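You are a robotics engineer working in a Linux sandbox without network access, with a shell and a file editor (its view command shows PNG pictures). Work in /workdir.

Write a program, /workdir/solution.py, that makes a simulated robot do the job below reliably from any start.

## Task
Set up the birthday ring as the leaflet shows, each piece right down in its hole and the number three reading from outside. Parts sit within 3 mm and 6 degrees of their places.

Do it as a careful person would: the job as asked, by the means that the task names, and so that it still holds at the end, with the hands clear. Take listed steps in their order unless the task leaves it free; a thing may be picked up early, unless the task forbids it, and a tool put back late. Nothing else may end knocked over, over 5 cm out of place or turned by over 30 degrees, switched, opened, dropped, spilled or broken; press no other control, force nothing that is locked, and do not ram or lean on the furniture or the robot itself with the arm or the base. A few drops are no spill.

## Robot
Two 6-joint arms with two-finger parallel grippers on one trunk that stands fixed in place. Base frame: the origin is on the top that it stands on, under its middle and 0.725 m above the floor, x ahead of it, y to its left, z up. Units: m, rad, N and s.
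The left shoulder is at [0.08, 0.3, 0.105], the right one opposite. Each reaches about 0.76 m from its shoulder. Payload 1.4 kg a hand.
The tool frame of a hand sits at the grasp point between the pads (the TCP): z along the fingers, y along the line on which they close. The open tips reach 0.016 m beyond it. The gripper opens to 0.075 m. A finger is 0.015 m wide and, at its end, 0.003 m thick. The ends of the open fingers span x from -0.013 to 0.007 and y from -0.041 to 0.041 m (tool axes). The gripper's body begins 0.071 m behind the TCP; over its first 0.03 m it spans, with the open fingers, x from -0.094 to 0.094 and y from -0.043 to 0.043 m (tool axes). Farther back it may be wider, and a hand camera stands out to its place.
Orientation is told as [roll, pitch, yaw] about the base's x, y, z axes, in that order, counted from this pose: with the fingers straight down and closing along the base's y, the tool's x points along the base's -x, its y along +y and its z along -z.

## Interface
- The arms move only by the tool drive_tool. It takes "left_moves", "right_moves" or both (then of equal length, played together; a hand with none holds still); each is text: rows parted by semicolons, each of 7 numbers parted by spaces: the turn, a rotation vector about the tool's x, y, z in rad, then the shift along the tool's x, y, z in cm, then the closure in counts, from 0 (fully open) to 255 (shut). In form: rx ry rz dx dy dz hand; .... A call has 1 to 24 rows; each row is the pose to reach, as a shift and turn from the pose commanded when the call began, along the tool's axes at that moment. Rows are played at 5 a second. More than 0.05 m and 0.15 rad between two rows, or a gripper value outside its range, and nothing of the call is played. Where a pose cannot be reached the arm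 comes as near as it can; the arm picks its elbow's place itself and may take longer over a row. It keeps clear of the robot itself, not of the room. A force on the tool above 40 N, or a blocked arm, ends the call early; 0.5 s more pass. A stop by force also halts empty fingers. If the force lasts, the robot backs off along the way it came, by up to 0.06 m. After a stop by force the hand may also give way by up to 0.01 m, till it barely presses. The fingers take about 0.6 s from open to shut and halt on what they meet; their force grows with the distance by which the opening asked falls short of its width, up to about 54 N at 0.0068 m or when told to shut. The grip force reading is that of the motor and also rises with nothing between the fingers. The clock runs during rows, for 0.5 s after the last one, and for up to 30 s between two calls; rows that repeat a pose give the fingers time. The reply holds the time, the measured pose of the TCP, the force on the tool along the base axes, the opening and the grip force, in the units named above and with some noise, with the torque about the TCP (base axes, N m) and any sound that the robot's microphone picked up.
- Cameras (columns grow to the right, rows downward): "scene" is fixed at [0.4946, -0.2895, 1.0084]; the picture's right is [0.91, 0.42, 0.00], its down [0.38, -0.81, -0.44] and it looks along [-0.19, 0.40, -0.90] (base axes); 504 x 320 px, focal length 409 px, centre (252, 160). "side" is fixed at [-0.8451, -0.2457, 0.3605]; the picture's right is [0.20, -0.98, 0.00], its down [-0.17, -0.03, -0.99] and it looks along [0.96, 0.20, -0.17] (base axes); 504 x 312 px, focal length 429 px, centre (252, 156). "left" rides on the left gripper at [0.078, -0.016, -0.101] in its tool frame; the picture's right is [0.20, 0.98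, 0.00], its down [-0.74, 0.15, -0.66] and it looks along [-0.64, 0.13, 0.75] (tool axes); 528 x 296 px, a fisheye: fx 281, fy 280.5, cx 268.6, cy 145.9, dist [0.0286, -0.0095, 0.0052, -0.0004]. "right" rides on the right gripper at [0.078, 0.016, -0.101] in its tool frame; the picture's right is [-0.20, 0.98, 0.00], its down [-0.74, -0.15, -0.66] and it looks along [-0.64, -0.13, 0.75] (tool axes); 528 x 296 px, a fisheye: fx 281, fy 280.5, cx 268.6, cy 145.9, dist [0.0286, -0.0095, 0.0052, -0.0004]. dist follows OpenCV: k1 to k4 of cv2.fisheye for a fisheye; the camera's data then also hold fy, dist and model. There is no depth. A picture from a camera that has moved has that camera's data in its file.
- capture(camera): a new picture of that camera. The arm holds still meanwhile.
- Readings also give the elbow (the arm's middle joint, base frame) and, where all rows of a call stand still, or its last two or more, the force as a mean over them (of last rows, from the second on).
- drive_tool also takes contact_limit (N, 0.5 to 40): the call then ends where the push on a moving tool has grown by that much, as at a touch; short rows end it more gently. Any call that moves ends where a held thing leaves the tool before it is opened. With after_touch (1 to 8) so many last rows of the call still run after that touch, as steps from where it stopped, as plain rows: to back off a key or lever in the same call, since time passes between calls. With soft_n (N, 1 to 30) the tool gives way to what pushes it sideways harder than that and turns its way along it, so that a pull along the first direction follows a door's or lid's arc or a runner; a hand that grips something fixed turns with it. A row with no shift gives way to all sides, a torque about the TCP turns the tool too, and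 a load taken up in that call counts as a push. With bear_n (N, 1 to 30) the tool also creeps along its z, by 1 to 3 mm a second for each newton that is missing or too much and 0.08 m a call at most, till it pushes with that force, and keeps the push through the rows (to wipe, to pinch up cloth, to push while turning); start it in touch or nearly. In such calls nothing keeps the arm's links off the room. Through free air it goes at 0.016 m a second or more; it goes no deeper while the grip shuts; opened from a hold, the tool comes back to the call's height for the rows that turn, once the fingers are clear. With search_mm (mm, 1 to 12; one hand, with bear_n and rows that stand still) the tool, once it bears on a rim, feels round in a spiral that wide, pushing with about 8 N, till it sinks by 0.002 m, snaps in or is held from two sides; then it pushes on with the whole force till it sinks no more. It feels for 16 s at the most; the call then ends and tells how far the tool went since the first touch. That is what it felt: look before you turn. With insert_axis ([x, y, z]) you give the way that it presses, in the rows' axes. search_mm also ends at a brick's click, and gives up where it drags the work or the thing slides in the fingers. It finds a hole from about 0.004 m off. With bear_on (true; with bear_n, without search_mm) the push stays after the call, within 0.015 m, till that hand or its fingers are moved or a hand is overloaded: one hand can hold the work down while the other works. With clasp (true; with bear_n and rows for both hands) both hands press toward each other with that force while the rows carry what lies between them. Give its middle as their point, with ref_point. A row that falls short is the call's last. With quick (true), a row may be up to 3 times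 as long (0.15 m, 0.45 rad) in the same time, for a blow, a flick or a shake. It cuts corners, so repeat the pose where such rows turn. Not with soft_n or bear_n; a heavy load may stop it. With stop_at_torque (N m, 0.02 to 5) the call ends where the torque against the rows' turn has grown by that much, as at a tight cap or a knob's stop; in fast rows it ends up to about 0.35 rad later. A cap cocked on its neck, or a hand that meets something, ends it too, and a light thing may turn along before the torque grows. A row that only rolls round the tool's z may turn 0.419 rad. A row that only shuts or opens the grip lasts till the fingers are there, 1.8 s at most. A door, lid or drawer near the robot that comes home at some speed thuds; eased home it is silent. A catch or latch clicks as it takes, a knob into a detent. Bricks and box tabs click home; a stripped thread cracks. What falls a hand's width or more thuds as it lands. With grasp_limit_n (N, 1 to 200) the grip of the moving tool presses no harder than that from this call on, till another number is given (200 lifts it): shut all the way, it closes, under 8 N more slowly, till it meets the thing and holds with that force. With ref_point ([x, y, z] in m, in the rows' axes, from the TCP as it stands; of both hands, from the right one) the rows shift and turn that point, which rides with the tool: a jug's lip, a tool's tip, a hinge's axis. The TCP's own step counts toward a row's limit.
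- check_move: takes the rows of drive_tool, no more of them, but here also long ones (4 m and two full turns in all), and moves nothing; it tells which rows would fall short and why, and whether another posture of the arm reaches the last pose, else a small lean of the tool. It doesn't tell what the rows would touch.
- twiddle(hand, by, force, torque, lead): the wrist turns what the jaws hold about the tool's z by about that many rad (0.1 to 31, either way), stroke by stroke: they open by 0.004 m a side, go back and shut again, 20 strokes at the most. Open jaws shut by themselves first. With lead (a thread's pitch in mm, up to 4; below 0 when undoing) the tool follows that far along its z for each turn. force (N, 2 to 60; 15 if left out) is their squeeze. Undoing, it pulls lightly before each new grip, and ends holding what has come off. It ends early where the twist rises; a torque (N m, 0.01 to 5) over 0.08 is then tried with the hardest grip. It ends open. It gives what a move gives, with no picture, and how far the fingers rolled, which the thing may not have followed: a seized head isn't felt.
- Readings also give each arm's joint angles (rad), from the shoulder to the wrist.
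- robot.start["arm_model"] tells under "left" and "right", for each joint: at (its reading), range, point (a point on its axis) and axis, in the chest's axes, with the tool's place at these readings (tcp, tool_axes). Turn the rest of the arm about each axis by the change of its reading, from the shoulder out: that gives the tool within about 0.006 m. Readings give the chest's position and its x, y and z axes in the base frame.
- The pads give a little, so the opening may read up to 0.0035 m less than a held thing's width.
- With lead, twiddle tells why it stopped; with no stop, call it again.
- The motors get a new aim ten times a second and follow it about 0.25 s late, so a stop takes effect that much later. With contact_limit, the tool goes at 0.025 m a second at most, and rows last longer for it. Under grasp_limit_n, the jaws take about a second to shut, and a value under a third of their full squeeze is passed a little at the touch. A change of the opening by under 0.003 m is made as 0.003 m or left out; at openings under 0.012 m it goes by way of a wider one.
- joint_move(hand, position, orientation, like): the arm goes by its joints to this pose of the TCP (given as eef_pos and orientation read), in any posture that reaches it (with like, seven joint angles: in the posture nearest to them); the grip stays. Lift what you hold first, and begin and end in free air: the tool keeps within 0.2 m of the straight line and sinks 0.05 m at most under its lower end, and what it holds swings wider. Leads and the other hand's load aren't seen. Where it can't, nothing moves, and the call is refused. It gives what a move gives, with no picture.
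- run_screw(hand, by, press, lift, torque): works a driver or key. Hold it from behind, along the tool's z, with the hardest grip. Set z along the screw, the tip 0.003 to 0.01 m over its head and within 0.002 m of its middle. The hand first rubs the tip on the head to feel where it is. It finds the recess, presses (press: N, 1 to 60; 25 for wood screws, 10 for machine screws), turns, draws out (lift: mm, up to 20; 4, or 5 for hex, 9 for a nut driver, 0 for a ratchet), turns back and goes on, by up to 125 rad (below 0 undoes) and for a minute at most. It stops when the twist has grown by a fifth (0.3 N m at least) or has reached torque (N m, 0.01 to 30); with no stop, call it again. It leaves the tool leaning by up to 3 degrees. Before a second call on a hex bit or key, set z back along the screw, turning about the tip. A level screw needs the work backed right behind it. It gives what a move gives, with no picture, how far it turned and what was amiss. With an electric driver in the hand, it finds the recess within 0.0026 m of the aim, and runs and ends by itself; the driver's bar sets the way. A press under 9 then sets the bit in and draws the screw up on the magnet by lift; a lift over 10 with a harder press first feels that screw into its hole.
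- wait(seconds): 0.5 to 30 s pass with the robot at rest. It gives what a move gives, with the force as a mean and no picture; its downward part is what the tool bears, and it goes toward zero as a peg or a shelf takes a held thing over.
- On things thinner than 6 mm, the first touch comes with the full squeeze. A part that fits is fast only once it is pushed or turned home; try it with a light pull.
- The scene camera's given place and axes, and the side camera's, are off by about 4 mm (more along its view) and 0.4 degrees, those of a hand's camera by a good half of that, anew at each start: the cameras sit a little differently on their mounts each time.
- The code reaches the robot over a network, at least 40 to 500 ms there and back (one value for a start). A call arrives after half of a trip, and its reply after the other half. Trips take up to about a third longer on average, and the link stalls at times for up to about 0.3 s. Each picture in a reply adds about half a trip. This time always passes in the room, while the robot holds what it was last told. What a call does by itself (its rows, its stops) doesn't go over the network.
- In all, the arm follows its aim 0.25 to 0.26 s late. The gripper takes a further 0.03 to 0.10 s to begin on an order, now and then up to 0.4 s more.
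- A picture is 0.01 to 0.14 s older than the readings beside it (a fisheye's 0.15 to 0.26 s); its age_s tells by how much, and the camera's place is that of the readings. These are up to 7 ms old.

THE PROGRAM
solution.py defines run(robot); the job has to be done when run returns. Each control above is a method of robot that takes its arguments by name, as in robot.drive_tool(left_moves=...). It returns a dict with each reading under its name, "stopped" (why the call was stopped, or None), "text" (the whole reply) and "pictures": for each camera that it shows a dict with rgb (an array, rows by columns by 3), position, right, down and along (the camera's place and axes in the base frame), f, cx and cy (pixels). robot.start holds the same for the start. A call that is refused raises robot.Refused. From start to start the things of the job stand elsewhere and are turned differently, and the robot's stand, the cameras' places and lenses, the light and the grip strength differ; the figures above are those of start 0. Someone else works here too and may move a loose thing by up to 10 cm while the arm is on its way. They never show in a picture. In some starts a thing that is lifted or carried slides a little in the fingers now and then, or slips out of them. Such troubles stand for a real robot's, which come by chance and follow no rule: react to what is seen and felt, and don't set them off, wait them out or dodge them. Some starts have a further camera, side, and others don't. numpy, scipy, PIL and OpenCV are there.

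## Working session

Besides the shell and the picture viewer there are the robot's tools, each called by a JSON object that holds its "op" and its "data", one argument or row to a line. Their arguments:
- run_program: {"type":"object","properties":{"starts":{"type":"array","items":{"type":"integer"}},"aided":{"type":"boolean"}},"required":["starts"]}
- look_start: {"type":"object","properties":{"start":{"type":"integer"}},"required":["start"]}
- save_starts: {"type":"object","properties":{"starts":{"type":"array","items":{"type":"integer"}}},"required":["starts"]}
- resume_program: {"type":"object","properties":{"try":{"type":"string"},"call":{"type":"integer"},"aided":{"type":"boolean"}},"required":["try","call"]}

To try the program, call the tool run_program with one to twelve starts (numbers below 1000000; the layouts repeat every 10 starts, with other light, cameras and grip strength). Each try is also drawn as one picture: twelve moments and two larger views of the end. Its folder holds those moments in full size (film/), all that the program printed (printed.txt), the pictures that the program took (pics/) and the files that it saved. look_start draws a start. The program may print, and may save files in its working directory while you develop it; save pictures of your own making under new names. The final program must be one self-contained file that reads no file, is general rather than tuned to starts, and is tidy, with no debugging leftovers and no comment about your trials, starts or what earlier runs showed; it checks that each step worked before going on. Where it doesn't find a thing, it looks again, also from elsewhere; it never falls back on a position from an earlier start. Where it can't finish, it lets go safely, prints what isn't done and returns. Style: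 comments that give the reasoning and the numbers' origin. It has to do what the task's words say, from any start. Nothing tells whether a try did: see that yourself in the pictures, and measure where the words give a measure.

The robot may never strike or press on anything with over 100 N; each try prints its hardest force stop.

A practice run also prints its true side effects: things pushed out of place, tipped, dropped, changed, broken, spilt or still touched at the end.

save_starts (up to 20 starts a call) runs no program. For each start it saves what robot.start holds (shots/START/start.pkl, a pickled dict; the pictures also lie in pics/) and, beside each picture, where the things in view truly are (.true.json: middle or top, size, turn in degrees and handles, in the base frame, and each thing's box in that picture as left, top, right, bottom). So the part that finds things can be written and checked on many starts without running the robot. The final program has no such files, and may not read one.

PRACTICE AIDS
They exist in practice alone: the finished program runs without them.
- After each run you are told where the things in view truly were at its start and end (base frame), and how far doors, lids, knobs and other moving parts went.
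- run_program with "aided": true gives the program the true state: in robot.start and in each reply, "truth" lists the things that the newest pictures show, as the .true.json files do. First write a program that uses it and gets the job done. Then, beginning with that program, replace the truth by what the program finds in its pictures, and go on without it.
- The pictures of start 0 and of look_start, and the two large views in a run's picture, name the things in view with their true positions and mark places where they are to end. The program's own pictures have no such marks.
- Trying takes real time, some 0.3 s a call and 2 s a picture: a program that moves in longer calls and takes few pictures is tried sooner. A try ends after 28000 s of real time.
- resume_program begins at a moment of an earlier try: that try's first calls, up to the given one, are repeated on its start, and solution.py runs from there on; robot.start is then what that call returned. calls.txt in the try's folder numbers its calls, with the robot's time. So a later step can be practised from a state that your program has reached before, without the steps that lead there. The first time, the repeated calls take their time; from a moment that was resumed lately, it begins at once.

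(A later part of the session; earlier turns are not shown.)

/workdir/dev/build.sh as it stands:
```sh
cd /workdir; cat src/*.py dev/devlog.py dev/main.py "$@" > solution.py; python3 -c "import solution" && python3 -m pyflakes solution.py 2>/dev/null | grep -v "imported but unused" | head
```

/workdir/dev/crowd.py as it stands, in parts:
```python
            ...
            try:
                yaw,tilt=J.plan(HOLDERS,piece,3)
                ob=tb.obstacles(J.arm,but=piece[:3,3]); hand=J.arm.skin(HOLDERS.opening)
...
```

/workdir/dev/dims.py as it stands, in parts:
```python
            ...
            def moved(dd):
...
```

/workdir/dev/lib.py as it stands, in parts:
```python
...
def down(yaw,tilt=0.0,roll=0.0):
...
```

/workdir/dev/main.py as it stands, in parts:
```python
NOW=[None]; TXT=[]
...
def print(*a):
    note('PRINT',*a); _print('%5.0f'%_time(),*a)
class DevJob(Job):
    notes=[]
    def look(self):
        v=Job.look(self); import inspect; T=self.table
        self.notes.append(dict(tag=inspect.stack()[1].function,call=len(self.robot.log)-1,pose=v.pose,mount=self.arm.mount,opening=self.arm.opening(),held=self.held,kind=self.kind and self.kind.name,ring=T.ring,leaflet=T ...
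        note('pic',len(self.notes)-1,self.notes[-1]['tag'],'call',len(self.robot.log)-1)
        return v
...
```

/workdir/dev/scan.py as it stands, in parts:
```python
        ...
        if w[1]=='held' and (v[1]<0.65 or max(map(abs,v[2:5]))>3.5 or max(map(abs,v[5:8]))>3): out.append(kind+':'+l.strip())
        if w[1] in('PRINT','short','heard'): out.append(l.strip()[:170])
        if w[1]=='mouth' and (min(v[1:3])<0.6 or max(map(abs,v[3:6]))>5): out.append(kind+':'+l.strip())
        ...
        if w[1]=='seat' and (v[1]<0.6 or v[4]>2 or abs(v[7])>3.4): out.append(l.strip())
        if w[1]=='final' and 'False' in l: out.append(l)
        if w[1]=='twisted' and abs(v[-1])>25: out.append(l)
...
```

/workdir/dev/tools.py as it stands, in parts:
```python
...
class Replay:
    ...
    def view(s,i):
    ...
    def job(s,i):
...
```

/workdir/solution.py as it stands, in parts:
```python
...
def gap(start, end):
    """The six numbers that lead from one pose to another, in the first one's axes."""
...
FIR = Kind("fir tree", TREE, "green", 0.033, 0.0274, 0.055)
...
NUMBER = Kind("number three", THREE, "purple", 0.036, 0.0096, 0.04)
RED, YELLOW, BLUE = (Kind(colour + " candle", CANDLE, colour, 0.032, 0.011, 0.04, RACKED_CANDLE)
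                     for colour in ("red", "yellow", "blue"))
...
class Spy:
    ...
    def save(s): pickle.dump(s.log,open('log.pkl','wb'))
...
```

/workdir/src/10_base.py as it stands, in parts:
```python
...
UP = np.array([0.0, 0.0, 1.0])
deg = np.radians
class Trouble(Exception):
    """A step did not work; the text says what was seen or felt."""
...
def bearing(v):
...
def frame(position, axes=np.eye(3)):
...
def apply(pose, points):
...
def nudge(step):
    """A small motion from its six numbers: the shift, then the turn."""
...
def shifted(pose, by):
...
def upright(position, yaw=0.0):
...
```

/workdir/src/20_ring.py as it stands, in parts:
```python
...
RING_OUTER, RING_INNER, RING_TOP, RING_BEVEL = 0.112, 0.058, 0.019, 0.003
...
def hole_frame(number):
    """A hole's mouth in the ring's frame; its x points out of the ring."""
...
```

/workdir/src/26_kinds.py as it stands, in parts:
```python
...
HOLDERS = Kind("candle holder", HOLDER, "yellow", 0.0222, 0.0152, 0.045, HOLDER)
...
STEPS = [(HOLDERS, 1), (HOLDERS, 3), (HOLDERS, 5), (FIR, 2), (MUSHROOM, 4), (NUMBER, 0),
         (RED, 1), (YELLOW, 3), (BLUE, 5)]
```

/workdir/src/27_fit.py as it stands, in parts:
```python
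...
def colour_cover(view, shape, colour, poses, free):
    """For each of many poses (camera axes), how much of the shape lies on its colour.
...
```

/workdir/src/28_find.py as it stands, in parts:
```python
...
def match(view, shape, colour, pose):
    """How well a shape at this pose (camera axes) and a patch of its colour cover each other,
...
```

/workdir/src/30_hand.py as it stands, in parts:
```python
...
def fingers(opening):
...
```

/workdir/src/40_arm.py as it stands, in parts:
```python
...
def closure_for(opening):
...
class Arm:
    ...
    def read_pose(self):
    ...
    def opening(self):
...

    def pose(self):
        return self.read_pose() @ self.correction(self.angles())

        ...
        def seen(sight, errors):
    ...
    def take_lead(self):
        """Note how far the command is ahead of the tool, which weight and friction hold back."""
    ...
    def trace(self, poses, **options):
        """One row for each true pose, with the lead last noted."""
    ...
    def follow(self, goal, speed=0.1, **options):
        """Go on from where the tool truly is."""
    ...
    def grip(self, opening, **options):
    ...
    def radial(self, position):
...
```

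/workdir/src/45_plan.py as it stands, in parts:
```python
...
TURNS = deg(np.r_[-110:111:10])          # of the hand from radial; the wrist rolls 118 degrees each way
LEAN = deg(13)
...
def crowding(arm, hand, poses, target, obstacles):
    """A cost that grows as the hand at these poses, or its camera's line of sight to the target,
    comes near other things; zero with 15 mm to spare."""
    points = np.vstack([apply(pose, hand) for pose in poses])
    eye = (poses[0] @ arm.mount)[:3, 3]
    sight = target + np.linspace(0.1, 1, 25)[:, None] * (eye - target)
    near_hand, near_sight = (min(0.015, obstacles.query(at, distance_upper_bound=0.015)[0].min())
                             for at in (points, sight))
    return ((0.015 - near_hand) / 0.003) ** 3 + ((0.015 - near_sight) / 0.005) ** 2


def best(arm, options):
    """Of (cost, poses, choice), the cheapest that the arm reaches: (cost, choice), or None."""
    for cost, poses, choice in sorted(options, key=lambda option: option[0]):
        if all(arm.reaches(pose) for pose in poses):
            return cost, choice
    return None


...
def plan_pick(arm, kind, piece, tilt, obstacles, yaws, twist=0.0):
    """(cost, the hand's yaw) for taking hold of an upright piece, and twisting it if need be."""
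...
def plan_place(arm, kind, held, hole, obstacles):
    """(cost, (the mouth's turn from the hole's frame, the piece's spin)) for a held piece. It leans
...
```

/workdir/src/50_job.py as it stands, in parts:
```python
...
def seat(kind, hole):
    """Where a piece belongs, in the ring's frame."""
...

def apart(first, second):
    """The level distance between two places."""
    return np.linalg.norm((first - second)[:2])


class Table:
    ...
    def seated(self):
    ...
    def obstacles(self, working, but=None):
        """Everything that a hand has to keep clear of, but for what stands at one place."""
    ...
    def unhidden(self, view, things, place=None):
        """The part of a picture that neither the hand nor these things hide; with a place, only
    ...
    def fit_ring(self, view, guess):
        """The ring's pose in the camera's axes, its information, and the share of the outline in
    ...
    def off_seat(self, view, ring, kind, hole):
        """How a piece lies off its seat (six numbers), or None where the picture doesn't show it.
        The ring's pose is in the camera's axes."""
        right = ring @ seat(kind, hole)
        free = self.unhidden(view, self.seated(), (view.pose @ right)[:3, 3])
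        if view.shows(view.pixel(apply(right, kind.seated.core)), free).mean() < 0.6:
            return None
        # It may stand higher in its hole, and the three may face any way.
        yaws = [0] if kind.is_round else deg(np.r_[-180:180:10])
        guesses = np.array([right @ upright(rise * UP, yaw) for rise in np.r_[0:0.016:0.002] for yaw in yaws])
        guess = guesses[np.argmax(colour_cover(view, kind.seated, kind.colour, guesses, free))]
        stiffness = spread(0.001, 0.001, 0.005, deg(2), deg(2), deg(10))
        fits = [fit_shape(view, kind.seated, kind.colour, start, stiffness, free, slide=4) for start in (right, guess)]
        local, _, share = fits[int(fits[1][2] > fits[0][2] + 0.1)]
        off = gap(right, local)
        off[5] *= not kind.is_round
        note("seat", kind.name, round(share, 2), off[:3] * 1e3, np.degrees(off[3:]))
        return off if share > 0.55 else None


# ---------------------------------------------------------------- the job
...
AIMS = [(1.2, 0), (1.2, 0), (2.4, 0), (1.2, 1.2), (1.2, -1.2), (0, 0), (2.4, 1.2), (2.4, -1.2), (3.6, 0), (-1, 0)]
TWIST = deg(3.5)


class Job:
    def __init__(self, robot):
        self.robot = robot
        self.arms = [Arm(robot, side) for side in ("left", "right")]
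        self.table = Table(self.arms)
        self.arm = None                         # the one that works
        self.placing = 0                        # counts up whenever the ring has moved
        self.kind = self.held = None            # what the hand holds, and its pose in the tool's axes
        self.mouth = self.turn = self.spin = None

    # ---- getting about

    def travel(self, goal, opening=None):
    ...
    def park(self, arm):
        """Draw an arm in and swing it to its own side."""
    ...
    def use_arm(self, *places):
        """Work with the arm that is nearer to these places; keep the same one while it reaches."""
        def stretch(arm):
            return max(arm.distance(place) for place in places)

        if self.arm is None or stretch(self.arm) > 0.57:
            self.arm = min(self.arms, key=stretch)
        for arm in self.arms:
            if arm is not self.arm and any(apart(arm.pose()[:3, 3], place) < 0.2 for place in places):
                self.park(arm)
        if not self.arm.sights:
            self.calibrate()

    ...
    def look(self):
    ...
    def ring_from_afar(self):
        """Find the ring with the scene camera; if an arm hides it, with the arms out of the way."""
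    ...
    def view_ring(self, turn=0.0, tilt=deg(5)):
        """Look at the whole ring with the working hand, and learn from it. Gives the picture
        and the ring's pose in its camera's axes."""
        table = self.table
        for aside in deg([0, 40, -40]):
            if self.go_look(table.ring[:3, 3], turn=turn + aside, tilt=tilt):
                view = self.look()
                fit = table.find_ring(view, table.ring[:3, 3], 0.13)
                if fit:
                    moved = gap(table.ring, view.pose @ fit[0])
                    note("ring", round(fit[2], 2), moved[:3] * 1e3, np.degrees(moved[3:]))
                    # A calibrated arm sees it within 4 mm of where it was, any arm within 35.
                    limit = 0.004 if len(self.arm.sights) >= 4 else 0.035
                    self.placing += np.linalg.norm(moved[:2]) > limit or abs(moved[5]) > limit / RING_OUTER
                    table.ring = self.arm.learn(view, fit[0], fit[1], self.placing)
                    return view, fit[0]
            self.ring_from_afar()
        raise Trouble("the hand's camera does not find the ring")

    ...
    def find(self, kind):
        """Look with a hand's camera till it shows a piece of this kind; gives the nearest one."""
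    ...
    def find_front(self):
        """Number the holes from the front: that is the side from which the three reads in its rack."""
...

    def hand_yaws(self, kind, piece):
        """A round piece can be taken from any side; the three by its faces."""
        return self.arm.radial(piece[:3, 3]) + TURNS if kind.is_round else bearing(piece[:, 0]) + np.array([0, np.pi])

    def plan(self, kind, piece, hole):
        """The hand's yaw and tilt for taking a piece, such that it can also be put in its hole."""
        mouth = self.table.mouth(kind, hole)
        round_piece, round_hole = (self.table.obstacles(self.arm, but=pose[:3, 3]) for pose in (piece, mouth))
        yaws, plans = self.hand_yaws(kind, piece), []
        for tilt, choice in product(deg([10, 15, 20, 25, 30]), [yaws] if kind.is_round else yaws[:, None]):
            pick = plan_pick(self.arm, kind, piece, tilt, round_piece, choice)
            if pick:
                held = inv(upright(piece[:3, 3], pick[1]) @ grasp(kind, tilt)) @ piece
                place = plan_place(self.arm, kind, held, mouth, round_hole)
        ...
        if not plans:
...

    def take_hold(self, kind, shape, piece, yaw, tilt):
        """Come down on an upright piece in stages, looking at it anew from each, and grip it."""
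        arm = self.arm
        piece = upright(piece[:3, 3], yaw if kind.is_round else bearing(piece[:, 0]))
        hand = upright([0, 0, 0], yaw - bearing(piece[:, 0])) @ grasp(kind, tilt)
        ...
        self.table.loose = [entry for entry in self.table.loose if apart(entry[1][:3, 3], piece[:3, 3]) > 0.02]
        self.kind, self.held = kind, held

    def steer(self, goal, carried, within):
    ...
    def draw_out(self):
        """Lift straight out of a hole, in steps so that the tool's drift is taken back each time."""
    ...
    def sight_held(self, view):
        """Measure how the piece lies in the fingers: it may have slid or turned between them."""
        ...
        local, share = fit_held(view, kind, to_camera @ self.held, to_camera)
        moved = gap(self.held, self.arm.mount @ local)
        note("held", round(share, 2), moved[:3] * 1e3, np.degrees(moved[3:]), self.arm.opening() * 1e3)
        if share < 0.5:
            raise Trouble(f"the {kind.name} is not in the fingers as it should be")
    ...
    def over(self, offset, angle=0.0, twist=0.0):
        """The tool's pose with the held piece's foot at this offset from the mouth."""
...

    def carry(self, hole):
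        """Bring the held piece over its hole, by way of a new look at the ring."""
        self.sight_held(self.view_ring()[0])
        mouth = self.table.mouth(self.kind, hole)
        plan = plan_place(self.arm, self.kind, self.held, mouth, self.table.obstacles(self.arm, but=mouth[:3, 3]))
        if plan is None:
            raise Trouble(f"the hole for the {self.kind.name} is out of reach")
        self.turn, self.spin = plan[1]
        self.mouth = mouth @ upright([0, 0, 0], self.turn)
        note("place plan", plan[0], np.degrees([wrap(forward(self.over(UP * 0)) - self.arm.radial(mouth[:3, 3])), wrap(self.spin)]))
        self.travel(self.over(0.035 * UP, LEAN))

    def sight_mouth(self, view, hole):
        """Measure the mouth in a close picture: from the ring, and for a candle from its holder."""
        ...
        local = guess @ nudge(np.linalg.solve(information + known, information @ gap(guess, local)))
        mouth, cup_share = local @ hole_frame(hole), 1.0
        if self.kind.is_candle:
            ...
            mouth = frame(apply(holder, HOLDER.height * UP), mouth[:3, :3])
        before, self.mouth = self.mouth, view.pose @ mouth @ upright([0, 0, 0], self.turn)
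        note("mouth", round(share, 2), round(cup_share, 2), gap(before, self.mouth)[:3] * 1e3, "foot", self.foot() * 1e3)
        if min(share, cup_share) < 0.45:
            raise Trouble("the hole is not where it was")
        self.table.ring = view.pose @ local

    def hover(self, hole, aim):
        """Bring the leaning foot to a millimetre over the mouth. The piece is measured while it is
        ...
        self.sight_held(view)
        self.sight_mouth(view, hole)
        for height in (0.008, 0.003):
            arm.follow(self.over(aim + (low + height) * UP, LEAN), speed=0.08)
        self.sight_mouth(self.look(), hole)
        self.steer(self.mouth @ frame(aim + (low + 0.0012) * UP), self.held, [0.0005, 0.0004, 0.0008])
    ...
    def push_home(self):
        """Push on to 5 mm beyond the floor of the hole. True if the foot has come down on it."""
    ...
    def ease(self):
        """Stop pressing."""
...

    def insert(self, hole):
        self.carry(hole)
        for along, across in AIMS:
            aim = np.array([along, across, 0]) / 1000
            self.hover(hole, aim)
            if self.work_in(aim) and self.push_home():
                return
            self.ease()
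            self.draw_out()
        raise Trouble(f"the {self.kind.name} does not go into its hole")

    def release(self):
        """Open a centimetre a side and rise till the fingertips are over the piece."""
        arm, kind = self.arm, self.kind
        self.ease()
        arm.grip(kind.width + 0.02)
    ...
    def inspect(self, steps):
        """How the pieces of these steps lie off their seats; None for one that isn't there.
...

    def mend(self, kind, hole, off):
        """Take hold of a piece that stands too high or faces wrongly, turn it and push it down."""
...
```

```bash
cd /workdir && python3 - <<'E'
import glob,re
for f in sorted(glob.glob('runs/015*/notes.txt')):
    L=open(f).read().split('\n')
    print(f[5:16],' '.join(re.sub(r'\s+',' ',l.split('plan')[1]).replace('[ ','[').replace('. ',' ').replace('.]',']') for l in L if re.match(r'\s*\d+ plan',l)))
    print('     place ',' '.join(l.split()[3][:4] for l in L if 'place plan' in l))
E
python3 - <<'E'
p='/workdir/src/50_job.py'; s=open(p).read()
s=s.replace("product(deg([10, 15, 20, 25, 30]), [yaws]","product(deg(np.r_[10:41:5]), [yaws]")
open(p,'w').write(s)
p='/workdir/src/45_plan.py'; s=open(p).read()
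old=s[s.index("    points = np.vstack([apply(pose, hand) for pose in poses])"):s.index("def best(")]
new='''    points = np.vstack([apply(pose, hand) for pose in poses])
    eyes = np.array([(pose @ arm.mount)[:3, 3] for pose in poses])
    sight = target + np.linspace(0.1, 1, 25)[:, None] * (eyes[0] - target)
    near_hand, near_sight = (min(0.015, obstacles.query(at, distance_upper_bound=0.015)[0].min())
                             for at in (points, sight))
    # A strongly tilted hand brings its camera, 25 mm in radius, down toward the ring and the trays.
    near_hand = min(near_hand, eyes[:, 2].min() - 0.025 - RING_TOP)
    return ((0.015 - near_hand) / 0.003) ** 3 + ((0.015 - near_sight) / 0.005) ** 2


'''
open(p,'w').write(s.replace(old,new))
E
cd /workdir; python3 dev/crowd.py 0 4 5 8
```

```text
015_start20  0.1 [10 15]  0.0 [0 15]  0.0 [0 15]  1.0 [-40 15]  0.0 [-10 15]  4.5 [-54.4 15 ]  1.0 [50 15]  0.6 [10 20]  0.0 [0 15]
     place  0.0 0.0 0.0 0.0 0.0 3.39 0.0 0.0 0.0
015_start21  0.0 [0 15]  0.0 [0 15]  0.0 [10 15]  1.0 [-50 15]  0.0 [0 15]  6.2 [-57 15]  1.0 [50 15]  0.5 [0 20]  0.0 [0 15]
     place  0.0 0.0 0.0 0.0 0.0 4.83 0.0 0.0 0.0
015_start22  0.0 [10 15]  0.2 [20 15]  0.0 [0 15]  0.0 [-10 15]  0.6 [-40 15]  0.0 [-10 15]  4.2 [-54 15]  1.6 [60 15]  0.0 [10 15]  0.0 [0 15]
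     place  0.0 0.0 0.0 0.0 0.0 3.17 0.0 0.0 0.0
015_start23  0.0 [0 15]  0.0 [0 15]  0.0 [0 15]  0.6 [-40 15]  0.0 [0 15]  4.0 [-48.5 15 ]  0.6 [40 15]  0.0 [0 15]  0.0 [0 15]
     place  0.0 0.0 0.0 0.0 0.0 3.17 0.0 0.0 0.0
015_start24  0.2 [0 15]  0.0 [0 15]  0.0 [0 15]  1.0 [-50 15]  0.0 [0 15]  55.1 [-55.6 15 ]  0.5 [30 15]  2.4 [0 25]  0.0 [0 15]
     place  0.16 0.0 0.0 0.0 0.0 53.8 0.16 0.0 0.0
015_start25  0.0 [0 15]  0.0 [0 15]  0.0 [0 15]  1.0 [-50 15]  0.0 [-10 15]  6.5 [-59.7 15 ]  0.6 [40 15]  2.8 [10 25]  0.5 [0 20]
     place  0.0 0.0 0.0 0.0 0.0 5.09 0.0 0.04 0.0
015_start26  0.0 [10 15]  0.4 [30 15]  0.0 [-10 15]  0.6 [-40 15]  0.2 [-20 15]  5.0 [-53.2 15 ]  1.4 [60 15]  0.0 [10 15]  0.0 [0 15]
     place  0.0 0.0 0.0 0.0 0.0 4.02 4.03 0.0 0.0 0.0
015_start27  0.0 [0 15]  0.0 [0 15]  0.0 [0 15]  1.4 [-60 15]  0.0 [-10 15]  7.7 [-64.2 10 ]  0.6 [40 15]  2.6 [10 25]  0.0 [0 15]
     place  0.0 0.0 0.0 0.0 0.0 5.55 0.0 0.04 0.0
015_start29  0.0 [10 15]  0.0 [10 15]  0.0 [0 15]  0.6 [-40 15]  0.0 [-10 15]  3.9 [-53 15]  1.0 [50 15]  0.0 [0 15]  0.0 [0 15]
     place  0.0 0.0 0.0 0.0 0.0 2.81 0.0 0.0 0.0
015_start30  0.0 [0 15]  0.0 [0 15]  83.5 [-40 30]  0.0 [0 15]  0.7 [-40 15]  0.0 [-10 15]  4.5 [-54.6 15 ]  1.0 [50 15]  0.6 [10 20]  0.0 [0 15]
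     place  0.0 0.0 0.0 0.0 0.0 3.37 0.0 0.0 0.0
015_start31  0.0 [0 15]  0.0 [0 15]  0.0 [0 15]  0.0 [0 15]  1.0 [-50 15]  0.0 [0 15]  6.2 [-57 15]  0.6 [40 15]  0.6 [10 20]  0.0 [0 15]
     place  0.0 0.0 0.0 0.0 0.0 4.85 0.0 0.0 0.0
0 tray [0.19, 0.19, 0.017] rack off 0.04 3
   0.026 11.1( -49,25)  5.0( -40,40) 12.5( -29,35)  3.8( -49,40)  9.8( -29,20)
   0.032 10.6( -49,15) 10.2( -40,40) 12.1( -29,30)  9.7( -49,40) 11.7( -40,25)
   0.04 12.7( -40,25) 14.1( -40,35) 13.6( -29,25) 13.0( -49,35) 13.1( -40,20)
4 tray [0.19, 0.19, 0.017] rack off 0.039 3
   0.026 10.0( -70,20)  4.4( -59,40) 12.9( -70,35)  4.5( -59,40) 10.7( -49,25)
   0.032 10.7( -59,25) 10.5( -59,40) 13.3( -70,30)  9.5( -59,40) 11.5( -49,25)
   0.04 12.5( -59,25) 14.1( -59,35) 12.8( -49,25) 13.4( -59,35) 13.4( -49,25)
5 tray [0.19, 0.19, 0.017] rack off 0.04 3
   0.026 10.0( -59,20)  3.9( -49,40) 12.7( -59,35)  4.4( -49,40) 10.5( -40,25)
   0.032 11.1( -49,25) 10.0( -49,40) 13.0( -59,30)  9.4( -49,40) 11.0( -40,25)
   0.04 12.7( -29,25) 13.5( -49,35) 12.6( -40,25) 13.3( -49,35) 11.5( -49,20)
8 tray [0.19, 0.19, 0.017] rack off 0.04 3
   0.026 10.4( -40,25)  3.9( -29,40) 10.6( -49,30)  5.0( -40,40) 11.9( -29,30)
   0.032 10.9( -40,20)  9.3( -29,40) 11.3( -20,30) 10.7( -40,40) 11.2( -29,20)
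   0.04 12.0( -20,25) 13.3( -29,35) 12.0( -20,25) 14.5( -40,35) 11.9( -29,20)
```

```bash
cd /workdir && cat > /tmp/fp.py <<'E'
exec(open('dev/tools.py').read())
S=[]
def note(*a):
    if a[0]=='seat': S.append(a)
import collections
res=collections.defaultdict(list)
for run in sys.argv[1:]:
    R=Replay(run)
    for i,n in enumerate(R.notes):
        if n['tag'] not in('view_ring','place') or i<6: continue
        J=R.job(i); v=R.view(i); tb=J.table
        ring,_,sh=tb.fit_ring(v,tb.ring)
        if sh<0.5: continue
        steps=[tb.done[-1]] if n['tag']=='place' else [s for s in STEPS if s not in tb.done][:1]+tb.done[-1:]
        for k,h in steps:
            S.clear(); off=tb.off_seat(v,ring,k,h)
            if not S: continue
            pose=ring@seat(k,h)@nudge(np.r_[S[0][3]/1e3,deg(S[0][4])])
            cov=colour_cover(v,k.seated,k.colour,pose[None],tb.unhidden(v,tb.seated(),(v.pose@pose)[:3,3]))[0]
            res[k.name,(k,h) in tb.done].append((S[0][2],cov))
for k in sorted(res):
    a=np.array(res[k]); print(k,len(a),'share',np.percentile(a[:,0],[0,10,90,100]),'cover',np.percentile(a[:,1],[0,10,90,100]))
E
time python3 /tmp/fp.py 015_start20 015_start21 015_start22 015_start23 015_start24 015_start25 015_start26 015_start27 015_start29 015_start30 015_start31
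```

```text
('blue candle', False) 11 share [0.11 0.11 0.23 0.25] cover [0.   0.   0.   0.11]
('blue candle', True) 25 share [0.97 0.98 1.   1.  ] cover [0.96 0.99 1.   1.  ]
('candle holder', False) 26 share [0.   0.05 0.2  0.23] cover [0.01 0.06 0.22 0.24]
('candle holder', True) 58 share [0.55 0.72 0.89 1.  ] cover [0.14 0.23 0.62 0.75]
('fir tree', False) 10 share [0. 0. 0. 0.] cover [0. 0. 0. 0.]
('fir tree', True) 21 share [0.9  0.92 0.99 1.  ] cover [0.93 0.95 0.99 0.99]
('number three', False) 11 share [0.1  0.1  0.18 0.21] cover [0.   0.   0.   0.08]
('number three', True) 23 share [0.79 0.93 1.   1.  ] cover [0.66 0.96 1.   1.  ]
('red candle', False) 11 share [0.04 0.05 0.23 0.26] cover [0.   0.   0.04 0.06]
('red candle', True) 22 share [0.9  0.91 1.   1.  ] cover [0.96 0.99 1.   1.  ]
('toadstool', False) 4 share [0. 0. 0. 0.] cover [0.   0.01 0.08 0.09]
('toadstool', True) 13 share [0.84 0.88 0.96 1.  ] cover [0.76 0.89 0.99 1.  ]
('yellow candle', False) 3 share [0.1  0.11 0.17 0.18] cover [0. 0. 0. 0.]
('yellow candle', True) 14 share [0.81 0.82 0.98 0.98] cover [0.7  0.83 1.   1.  ]
real	0m27.261s
user	0m27.246s
sys	0m0.397s
```

```bash
cd /workdir && python3 - <<'E'
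p='src/50_job.py'; s=open(p).read()
s=s.replace('''        note("seat", kind.name, round(share, 2), off[:3] * 1e3, np.degrees(off[3:]))
        return off if share > 0.55 else None
''','''        note("seat", kind.name, round(share, 2), off[:3] * 1e3, np.degrees(off[3:]))
        # An empty hole puts under 0.3 of the outline on edges, a piece in it over 0.55.
        return off if share > 0.48 else None
''')
s=s.replace('''def apart(first, second):''','''def amiss(off):
    """How much of the 3 mm in height and 6 degrees in turn that the task allows a piece uses up."""
    return np.inf if off is None else max(off[2] / 0.003, abs(off[5]) / deg(6))


def apart(first, second):''')
s=s.replace('''TWIST = deg(3.5)
''','''TWIST = deg(3.5)
WELL_SEATED = 0.62          # share of the tolerances; the rest is for the camera's error
ATTEMPTS = 6
''')
s=s.replace('''        self.kind = self.held = None            # what the hand holds, and its pose in the tool's axes
        self.mouth = self.turn = self.spin = None
''','''        self.kind = self.hole = None            # the step in hand
        self.held = None                        # its piece's pose in the tool's axes, while gripped
        self.mouth = self.turn = self.spin = None       # where and how it goes in: see plan_place
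''')
a=s.index("    def mend(self, kind, hole, off):")
new='''    def mend(self, off):
        """Take hold of a piece that stands too high or faces wrongly, turn it and push it down."""
        kind = self.kind
        piece = self.table.ring @ seat(kind, self.hole) @ nudge(off)
        obstacles = self.table.obstacles(self.arm, but=piece[:3, 3])
        # What the wrist can't turn at one go is left for the next grip.
        for twist, tilt in product(-off[5] * np.array([1, 0.5]), deg([15, 10, 25])):
            plan = plan_pick(self.arm, kind, piece, tilt, obstacles, self.hand_yaws(piece), twist)
            if plan:
                break
        else:
            raise Trouble(f"the {kind.name} can't be reached in its hole")
        self.take_hold(kind.seated, piece, plan[1], tilt)
        self.table.done.remove((kind, self.hole))
        self.mouth, self.spin = self.arm.pose() @ self.held @ frame((kind.depth - off[2]) * UP), 0.0
        self.arm.take_lead()
        foot = self.foot()
        self.arm.trace([self.over(foot, 0, share * twist) for share in np.linspace(0, 1, 3 + int(abs(twist) / deg(4)))])
        self.spin = twist
        self.push_home()
        self.table.done.append((kind, self.hole))
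        self.release()

    # ---- the steps

    def place(self, kind, hole):
        """Bring about one step, from wherever an earlier attempt has left it."""
        table, step = self.table, (kind, hole)
        self.kind, self.hole = step
        if step not in table.done:
            if self.held is None:
                piece = self.find(kind)
                self.use_arm(piece[:3, 3], table.mouth(*step)[:3, 3])
                self.take_hold(kind.waiting, piece, *self.plan(piece))
                self.draw_out()
            self.insert()
            table.done.append(step)
            self.release()
            view = self.look()
            if amiss(table.off_seat(view, table.fit_ring(view, table.ring)[0], *step)) < WELL_SEATED:
                return
        for limit in (WELL_SEATED, WELL_SEATED, WELL_SEATED, 1):
            off = self.inspect([step])[step]
            if amiss(off) < limit:
                return
            if off is None:
                table.done.remove(step)
                raise Trouble(f"the {kind.name} is not in its hole")
            self.mend(off)
        raise Trouble(f"the {kind.name} does not sit as it should")

    def recover(self):
        """After trouble: stop pressing and rise, with the piece if it is still in the fingers."""
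        if self.arm is None:
            return
        self.ease()
        if self.held is not None and self.arm.opening() < self.kind.width / 2:
            # It may have stayed in its hole, so it counts as done till a look there says otherwise.
            self.table.done.append((self.kind, self.hole))
            self.held = None
        if self.held is None and self.arm.closure > closure_for(0.03):
            self.arm.grip(self.kind.width + 0.02)
        if self.arm.pose()[2, 3] < 0.1:
            self.draw_out()

    def attempt(self, task, *arguments):
        """Do a task. After trouble, get clear and begin it anew from what is then to be seen."""
        for count in range(ATTEMPTS):
            try:
                if count:
                    self.recover()
                return task(*arguments)
            except (Trouble, self.robot.Refused) as trouble:
                print(f"Trouble: {trouble}")
        raise Trouble(f"{ATTEMPTS} attempts have failed")

    def get_ready(self):
        self.ring_from_afar()
        self.use_arm(self.table.ring[:3, 3])
        self.find_front()

    def work(self):
        self.attempt(self.get_ready)
        for step in STEPS:
            self.attempt(self.place, *step)
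            self.checked.append(step)
        # A later step may have disturbed an earlier one. A holder's seat shows in its candle's.
        found = self.attempt(self.inspect, [step for step in STEPS if step[0] is not HOLDERS])
        note("final", [round(amiss(off), 2) for off in found.values()])
        for step, off in found.items():
            if amiss(off) > WELL_SEATED:
                self.checked.remove(step)
                self.attempt(self.place, *step)
                self.checked.append(step)

    def set_down(self):
        """Stand the held piece on the bare table inside the ring."""
        mouth = shifted(self.table.ring, self.kind.depth * UP)
        self.aim_at(mouth)
        self.travel(self.over(0.015 * UP))
        self.arm.follow(self.over(-(self.kind.depth + 0.001) * UP))
        self.release()

    def withdraw(self):
        """Leave the hands empty and clear of the work."""
        self.recover()
        if self.held is not None:
            self.set_down()
        if self.arm is not None:
            self.park(self.arm)


def run(robot):
    job = Job(robot)
    for task in (job.work, lambda: job.attempt(job.withdraw)):
        try:
            task()
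        except Trouble as trouble:
            print(f"Giving up: {trouble}")
    undone = [f"{kind.name} in hole {hole}" for kind, hole in STEPS if (kind, hole) not in job.checked]
    print("Not done (hole 0 is the front one): " + ", ".join(undone) if undone else "The birthday ring is set up.")
'''
s=s[:a]+new
s=s.replace('''        self.placing = 0                        # counts up''','''        self.checked = []                       # the steps that have been seen to be right
        self.placing = 0                        # counts up''')
# kind and hole are now the job's own
rep=[
('''    def hand_yaws(self, kind, piece):
        """A round piece can be taken from any side; the three by its faces."""
        return self.arm.radial(piece[:3, 3]) + TURNS if kind.is_round else bearing(piece[:, 0]) + np.array([0, np.pi])
''','''    def hand_yaws(self, piece):
        """A round piece can be taken from any side; the three by its faces."""
        if self.kind.is_round:
            return self.arm.radial(piece[:3, 3]) + TURNS
        return bearing(piece[:, 0]) + np.array([0, np.pi])
'''),
('''    def plan(self, kind, piece, hole):''','''    def plan(self, piece):'''),
('''        mouth = self.table.mouth(kind, hole)
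        round_piece''','''        kind, mouth = self.kind, self.table.mouth(self.kind, self.hole)
        round_piece'''),
("self.hand_yaws(kind, piece), []","self.hand_yaws(piece), []"),
('''    def take_hold(self, kind, shape, piece, yaw, tilt):''','''    def take_hold(self, shape, piece, yaw, tilt):'''),
('''        arm = self.arm
        piece = upright(piece[:3, 3], yaw if''','''        arm, kind = self.arm, self.kind
        piece = upright(piece[:3, 3], yaw if'''),
("        self.kind, self.held = kind, held\n","        self.held = held\n"),
('''    def carry(self, hole):
        """Bring the held piece over its hole, by way of a new look at the ring."""
        self.sight_held(self.view_ring()[0])
        mouth = self.table.mouth(self.kind, hole)
        plan = plan_place(self.arm, self.kind, self.held, mouth, self.table.obstacles(self.arm, but=mouth[:3, 3]))
        if plan is None:
            raise Trouble(f"the hole for the {self.kind.name} is out of reach")
''','''    def aim_at(self, mouth):
        """Choose from which side the hand brings the held piece to a mouth."""
        plan = plan_place(self.arm, self.kind, self.held, mouth, self.table.obstacles(self.arm, but=mouth[:3, 3]))
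        if plan is None:
            raise Trouble(f"the place for the {self.kind.name} is out of reach")
'''),
('''        self.travel(self.over(0.035 * UP, LEAN))

    def sight_mouth(self, view, hole):''','''
    def sight_mouth(self, view):'''),
("local @ hole_frame(hole), 1.0","local @ hole_frame(self.hole), 1.0"),
("    def hover(self, hole, aim):","    def hover(self, aim):"),
("self.sight_mouth(view, hole)","self.sight_mouth(view)"),
("self.sight_mouth(self.look(), hole)","self.sight_mouth(self.look())"),
('''    def insert(self, hole):
        self.carry(hole)
''','''    def insert(self):
        """Carry the held piece to its hole, by way of a new look at the ring, and put it in."""
        self.sight_held(self.view_ring()[0])
        self.aim_at(self.table.mouth(self.kind, self.hole))
        self.travel(self.over(0.035 * UP, LEAN))
'''),
("self.hover(hole, aim)","self.hover(aim)"),
('''        self.ease()
        arm.grip(kind.width + 0.02)
        self.kind = self.held = None
''','''        self.held = None
        self.ease()
        arm.grip(kind.width + 0.02)
'''),
]
for o,n in rep:
    assert s.count(o)==1,o
    s=s.replace(o,n)
open(p,'w').write(s)
E
grep -n "self.kind\b" src/50_job.py | head -40
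```

```text
182:        self.kind = self.hole = None            # the step in hand
189:        hang = FINGERTIP[2] + (0 if self.held is None else self.kind.tip)
197:            hand = np.vstack([hand, apply(self.held, self.kind.skin)])
234:            view.free = view.free & ~self.kind.shape.mask(view, inv(self.arm.mount) @ self.held, 3)
325:        if self.kind.is_round:
331:        kind, mouth = self.kind, self.table.mouth(self.kind, self.hole)
348:        arm, kind = self.arm, self.kind
407:        kind, to_camera = self.kind, inv(self.arm.mount)
429:        plan = plan_place(self.arm, self.kind, self.held, mouth, self.table.obstacles(self.arm, but=mouth[:3, 3]))
431:            raise Trouble(f"the place for the {self.kind.name} is out of reach")
443:        if self.kind.is_candle:
457:        arm, low = self.arm, self.kind.foot_radius * np.sin(LEAN)
493:        self.twisting(self.foot(), -(self.kind.depth + 0.005) * UP, rows=9)
494:        return self.foot()[2] < 0.002 - self.kind.depth
503:        self.aim_at(self.table.mouth(self.kind, self.hole))
512:        raise Trouble(f"the {self.kind.name} does not go into its hole")
516:        arm, kind = self.arm, self.kind
539:        kind = self.kind
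565:        self.kind, self.hole = step
593:        if self.held is not None and self.arm.opening() < self.kind.width / 2:
595:            self.table.done.append((self.kind, self.hole))
598:            self.arm.grip(self.kind.width + 0.02)
634:        mouth = shifted(self.table.ring, self.kind.depth * UP)
637:        self.arm.follow(self.over(-(self.kind.depth + 0.001) * UP))
```

```bash
cd /workdir && python3 - <<'E'
p='src/50_job.py'; s=open(p).read()
rep=[
("self.arm.closure > closure_for(0.03)","self.arm.closure == closure_for(0)"),
("        if not self.arm.sights:\n","        if not self.arm.is_calibrated():\n"),
("0.004 if len(self.arm.sights) >= 4 else","0.004 if self.arm.is_calibrated() else"),
('''        moved = gap(self.held, self.arm.mount @ local)
        note("held", round(share, 2), moved[:3] * 1e3, np.degrees(moved[3:]), self.arm.opening() * 1e3)
''','''        note("held", round(share, 2), (moved := gap(self.held, self.arm.mount @ local))[:3] * 1e3, np.degrees(moved[3:]), self.arm.opening() * 1e3)
'''),
('''        before, self.mouth = self.mouth, view.pose @ mouth @ upright([0, 0, 0], self.turn)
        note("mouth", round(share, 2), round(cup_share, 2), gap(before, self.mouth)[:3] * 1e3, "foot", self.foot() * 1e3)
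        if min(share, cup_share) < 0.45:
            raise Trouble("the hole is not where it was")
''','''        note("mouth", round(share, 2), round(cup_share, 2), gap(self.mouth, view.pose @ mouth)[:3] * 1e3, "foot", self.foot() * 1e3)
        if min(share, cup_share) < 0.45:
            raise Trouble("the hole is not where it was")
        self.mouth = view.pose @ mouth @ upright([0, 0, 0], self.turn)
'''),
('''            except (Trouble, self.robot.Refused) as trouble:''','''            except (Trouble, self.robot.Refused, np.linalg.LinAlgError, cv2.error) as trouble:'''),
('''"""Do a task. After trouble, get clear and begin it anew from what is then to be seen."""''',
 '''"""Do a task. After trouble, a refused call or a fit that breaks down, get clear and begin
        it anew from what is then to be seen."""'''),
]
for o,n in rep:
    assert s.count(o)==1,o
    s=s.replace(o,n)
open(p,'w').write(s)
p='src/40_arm.py'; s=open(p).read()
s=s.replace('''    def pose(self):
        return self.read_pose() @''','''    def is_calibrated(self):
        return len(self.sights) >= 4

    def pose(self):
        return self.read_pose() @''')
open(p,'w').write(s)
p='dev/main.py'; s=open(p).read()
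a=s.index("class DevJob"); 
s=s[:a]+'''_Job=Job
class Job(_Job):
    notes=[]
    def look(self):
        v=_Job.look(self); import inspect; T=self.table
        self.notes.append(dict(tag=inspect.stack()[1].function,call=len(self.robot.log)-1,pose=v.pose,mount=self.arm.mount,opening=self.arm.opening(),held=self.held,kind=self.kind and self.kind.name,ring=T.ring,leaflet=T.leaflet,done=[(k.name,h) for k,h in T.done],loose=[(k.name,p) for k,p in T.loose],side=self.arm.side))
        note('pic',len(self.notes)-1,self.notes[-1]['tag'],'call',len(self.robot.log)-1)
        return v
_run=run
def run(robot):
    np.set_printoptions(precision=1,suppress=True,linewidth=190)
    S=NOW[0]=Spy(robot); note('cwd',os.getcwd())
    try: _run(S)
    finally:
        S.save(); pickle.dump(Job.notes,open('notes.pkl','wb')); open('notes.txt','w').write('\\n'.join(TXT)+'\\n')
'''
open(p,'w').write(s)
s=open('dev/crowd.py').read().replace("yaw,tilt=J.plan(HOLDERS,piece,3)","J.kind,J.hole=HOLDERS,3; yaw,tilt=J.plan(piece)"); open('dev/crowd.py','w').write(s)
s=open('dev/scan.py').read().replace("if w[1]=='final' and 'False' in l: out.append(l)","if w[1]=='final' and ('inf' in l or max(v[1:])>0.55): out.append(l)").replace("if w[1] in('PRINT','short','heard'):","if w[1] in('PRINT','short','heard') and 'is set up' not in l:"); open('dev/scan.py','w').write(s)
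E
cat > dev/hook1.py <<'E'

# test: holders at a steep tilt, then give up while holding the toadstool
_J1=Job
class Job(_J1):
    n=0
    def plan(self,piece):
        yaw,tilt=_J1.plan(self,piece)
        if self.kind is HOLDERS:
            tilt=deg(35 if self.hole==3 else 40)
            yaw=plan_pick(self.arm,self.kind,piece,tilt,self.table.obstacles(self.arm,but=piece[:3,3]),self.hand_yaws(piece))[1]
        return yaw,tilt
    def hover(self,aim):
        if self.kind is GIVE_UP[int(self.table.ring[0,3]*1e4)%3 if not hasattr(self,'g') else self.g]:
            self.g=GIVE_UP.index(self.kind); raise Trouble('test')
        if not hasattr(self,'g'): self.g=int(self.table.ring[0,3]*1e4)%3
        _J1.hover(self,aim)
GIVE_UP=[NUMBER,BLUE,FIR]
E
sh dev/build.sh dev/hook1.py; wc -l solution.py
```

```text
1751 solution.py
```

{"op": "run_program", "data": {
  "starts": [36,34,35,32]
}}

```text
start 36: the program ran to its end; ended at 655 s after 427 calls; force stops 0; side effects: none; picture: runs/016_start36/film.png
truly, at the start (base frame, m): birthday ring middle [0.293, 0.098, 0.01], turned -140.0 degrees; candle holder middle [0.464, 0.347, 0.02], turned -36.0 degrees; red birthday candle middle [0.466, 0.212, 0.051], turned -36.0 degrees; candle holder middle [0.432, 0.303, 0.02], turned -36.0 degrees; yellow birthday candle middle [0.529, 0.3, 0.051], turned -36.0 degrees; candle holder middle [0.401, 0.259, 0.02], turned -36.0 degrees; blue birthday candle middle [0.498, 0.256, 0.051], turned -36.0 degrees; wooden number three middle [0.099, -0.089, 0.043], turned -138.0 degrees; wooden fir tree middle [0.14, -0.051, 0.04], turned -138.0 degrees; wooden toadstool middle [0.06, -0.124, 0.037], turned -138.0 degrees; candle tray middle [0.465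, 0.279, 0.009], turned -126.0 degrees; figure tray middle [0.1, -0.087, 0.009], turned -138.0 degrees; birthday ring leaflet middle [0.563, -0.09, 0.133], turned -131.0 degrees
truly, at the end (base frame, m): birthday ring middle [0.296, 0.095, 0.01], turned -140.0 degrees; candle holder middle [0.213, 0.079, 0.02], turned -107.0 degrees; red birthday candle middle [0.213, 0.08, 0.056], turned -138.0 degrees; candle holder middle [0.325, 0.175, 0.02], turned -41.0 degrees; yellow birthday candle middle [0.352, 0.029, 0.056], turned -94.0 degrees; candle holder middle [0.351, 0.03, 0.02], turned -62.0 degrees; blue birthday candle middle [0.296, 0.098, 0.046], turned -72.0 degrees; wooden number three middle [0.24, 0.158, 0.043], turned -141.0 degrees; wooden fir tree middle [0.268, 0.015, 0.04], turned -74.0 degrees; wooden toadstool middle [0.38, 0.11, 0.037], turned -57.0 degrees; figure tray middle [0.101, -0.088, 0.009], turned -138.0 degrees; candle tray middle [0.468, 0.28, 0.009], turned -125.0 degrees; birthday ring leaflet middle [0.563, -0.09, 0.133], turned -131.0 degrees
  167 Trouble: the grip on the candle holder reads 0.0286 m
  189 Trouble: the grip on the candle holder reads 0.0282 m
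  211 Trouble: the grip on the candle holder reads 0.0282 m
  597 Trouble: test
  605 Trouble: test
  613 Trouble: test
  621 Trouble: test
  629 Trouble: test
  637 Trouble: test
  637 Giving up: 6 attempts have failed
  654 Not done (hole 0 is the front one): blue candle in hole 5

start 34: the program ran to its end; ended at 452 s after 241 calls; force stops 0; side effects: none; picture: runs/016_start34/film.png
truly, at the start (base frame, m): birthday ring middle [0.276, -0.212, 0.01], turned -90.0 degrees; candle holder middle [0.23, 0.15, 0.02], turned 1.0 degrees; red birthday candle middle [0.313, 0.044, 0.051], turned 1.0 degrees; candle holder middle [0.232, 0.096, 0.02], turned 1.0 degrees; yellow birthday candle middle [0.31, 0.152, 0.051], turned 1.0 degrees; candle holder middle [0.233, 0.042, 0.02], turned 1.0 degrees; blue birthday candle middle [0.311, 0.098, 0.051], turned 1.0 degrees; wooden number three middle [0.289, -0.443, 0.043], turned -87.0 degrees; wooden fir tree middle [0.286, -0.387, 0.04], turned -87.0 degrees; wooden toadstool middle [0.292, -0.495, 0.037], turned -87.0 degrees; figure tray middle [0.289, -0.441, 0.009], turned -87.0 degrees; birthday ring leaflet middle [0.607, -0.171, 0.133], turned -91.0 degrees; candle tray middle [0.272, 0.097, 0.009], turned -89.0 degrees
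truly, at the end (base frame, m): birthday ring middle [0.279, -0.21, 0.01], turned -90.0 degrees; candle holder middle [0.236, -0.137, 0.02], turned -31.0 degrees; red birthday candle middle [0.313, 0.044, 0.051], turned 1.0 degrees; candle holder middle [0.364, -0.209, 0.02], turned -56.0 degrees; yellow birthday candle middle [0.31, 0.152, 0.051], turned 1.0 degrees; candle holder middle [0.237, -0.284, 0.02], turned -21.0 degrees; blue birthday candle middle [0.312, 0.098, 0.051], turned 1.0 degrees; wooden number three middle [0.28, -0.209, 0.038], turned -65.0 degrees; wooden fir tree middle [0.322, -0.283, 0.04], turned -13.0 degrees; wooden toadstool middle [0.321, -0.136, 0.037], turned -16.0 degrees; figure tray middle [0.292, -0.443, 0.009], turned -87.0 degrees; candle tray middle [0.272, 0.097, 0.009], turned -89.0 degrees; birthday ring leaflet middle [0.607, -0.171, 0.133], turned -91.0 degrees
  373 Trouble: test
  385 Trouble: test
  398 Trouble: test
  410 Trouble: test
  423 Trouble: test
  436 Trouble: test
  436 Giving up: 6 attempts have failed
  452 Not done (hole 0 is the front one): number three in hole 0, red candle in hole 1, yellow candle in hole 3, blue candle in hole 5

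start 35: the program ran to its end; ended at 566 s after 359 calls; force stops 0; side effects: none; picture: runs/016_start35/film.png
truly, at the start (base frame, m): birthday ring middle [0.347, 0.14, 0.01], turned -134.0 degrees; candle holder middle [0.515, 0.398, 0.02], turned -46.0 degrees; red birthday candle middle [0.494, 0.266, 0.051], turned -46.0 degrees; candle holder middle [0.476, 0.361, 0.02], turned -46.0 degrees; yellow birthday candle middle [0.571, 0.341, 0.051], turned -46.0 degrees; candle holder middle [0.438, 0.323, 0.02], turned -46.0 degrees; blue birthday candle middle [0.532, 0.304, 0.051], turned -46.0 degrees; wooden number three middle [0.122, -0.076, 0.043], turned -138.0 degrees; wooden fir tree middle [0.164, -0.038, 0.04], turned -138.0 degrees; wooden toadstool middle [0.084, -0.111, 0.037], turned -138.0 degrees; birthday ring leaflet middle [0.495, -0.165, 0.133], turned -128.0 degrees; candle tray middle [0.504, 0.332, 0.009], turned -136.0 degrees; figure tray middle [0.124, -0.074, 0.009], turned -138.0 degrees
truly, at the end (base frame, m): birthday ring middle [0.349, 0.138, 0.01], turned -134.0 degrees; candle holder middle [0.369, 0.221, 0.02], turned -71.0 degrees; red birthday candle middle [0.267, 0.114, 0.056], turned -120.0 degrees; candle holder middle [0.41, 0.079, 0.02], turned -79.0 degrees; yellow birthday candle middle [0.41, 0.079, 0.056], turned -81.0 degrees; candle holder middle [0.267, 0.114, 0.02], turned -88.0 degrees; blue birthday candle middle [0.345, 0.142, 0.046], turned -83.0 degrees; wooden number three middle [0.286, 0.196, 0.043], turned -135.0 degrees; wooden fir tree middle [0.329, 0.056, 0.04], turned -58.0 degrees; wooden toadstool middle [0.43, 0.162, 0.037], turned -63.0 degrees; birthday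 ring leaflet middle [0.495, -0.165, 0.133], turned -128.0 degrees; candle tray middle [0.508, 0.331, 0.009], turned -135.0 degrees; figure tray middle [0.124, -0.077, 0.009], turned -137.0 degrees
  510 Trouble: test
  518 Trouble: test
  525 Trouble: test
  533 Trouble: test
  541 Trouble: test
  549 Trouble: test
  549 Giving up: 6 attempts have failed
  566 Not done (hole 0 is the front one): blue candle in hole 5

start 32: the program ran to its end; ended at 601 s after 299 calls; force stops 0; side effects: none; picture: runs/016_start32/film.png
truly, at the start (base frame, m): birthday ring middle [0.257, 0.083, 0.01], turned -135.0 degrees; candle holder middle [0.461, 0.359, 0.02], turned -31.0 degrees; red birthday candle middle [0.474, 0.225, 0.051], turned -31.0 degrees; candle holder middle [0.433, 0.313, 0.02], turned -31.0 degrees; yellow birthday candle middle [0.529, 0.318, 0.051], turned -31.0 degrees; candle holder middle [0.405, 0.266, 0.02], turned -31.0 degrees; blue birthday candle middle [0.502, 0.272, 0.051], turned -31.0 degrees; wooden number three middle [0.108, -0.087, 0.043], turned -134.0 degrees; wooden fir tree middle [0.147, -0.047, 0.04], turned -134.0 degrees; wooden toadstool middle [0.071, -0.125, 0.037], turned -134.0 degrees; candle tray middle [0.467, 0.292, 0.009], turned -121.0 degrees; figure tray middle [0.109, -0.086, 0.009], turned -134.0 degrees; birthday ring leaflet middle [0.57, -0.084, 0.133], turned -130.0 degrees
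truly, at the end (base frame, m): birthday ring middle [0.265, 0.078, 0.01], turned -134.0 degrees; candle holder middle [0.426, 0.358, 0.018], turned -44.0 degrees; red birthday candle middle [0.474, 0.225, 0.051], turned -31.0 degrees; candle holder middle [0.326, 0.019, 0.02], turned -88.0 degrees; yellow birthday candle middle [0.529, 0.318, 0.051], turned -31.0 degrees; candle holder middle [0.183, 0.055, 0.02], turned -132.0 degrees; blue birthday candle middle [0.502, 0.272, 0.051], turned -31.0 degrees; wooden number three middle [0.108, -0.087, 0.043], turned -134.0 degrees; wooden fir tree middle [0.147, -0.047, 0.04], turned -134.0 degrees; wooden toadstool middle [0.071, -0.125, 0.037], turned -134.0 degrees; figure tray middle [0.109, -0.086, 0.009], turned -134.0 degrees; candle tray middle [0.467, 0.292, 0.009], turned -121.0 degrees; birthday ring leaflet middle [0.57, -0.084, 0.133], turned -130.0 degrees
  157 Trouble: the grip on the candle holder reads 0.0000 m
  256 Trouble: the arm was stopped: out of reach
  341 Trouble: the arm was stopped: out of reach
  425 Trouble: the arm was stopped: out of reach
  509 Trouble: the arm was stopped: out of reach
  593 Trouble: the arm was stopped: out of reach
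  593 Giving up: 6 attempts have failed
  601 Not done (hole 0 is the front one): candle holder in hole 5, fir tree in hole 2, toadstool in hole 4, number three in hole 0, red candle in hole 1, yellow candle in hole 3, blue candle in hole 5
```

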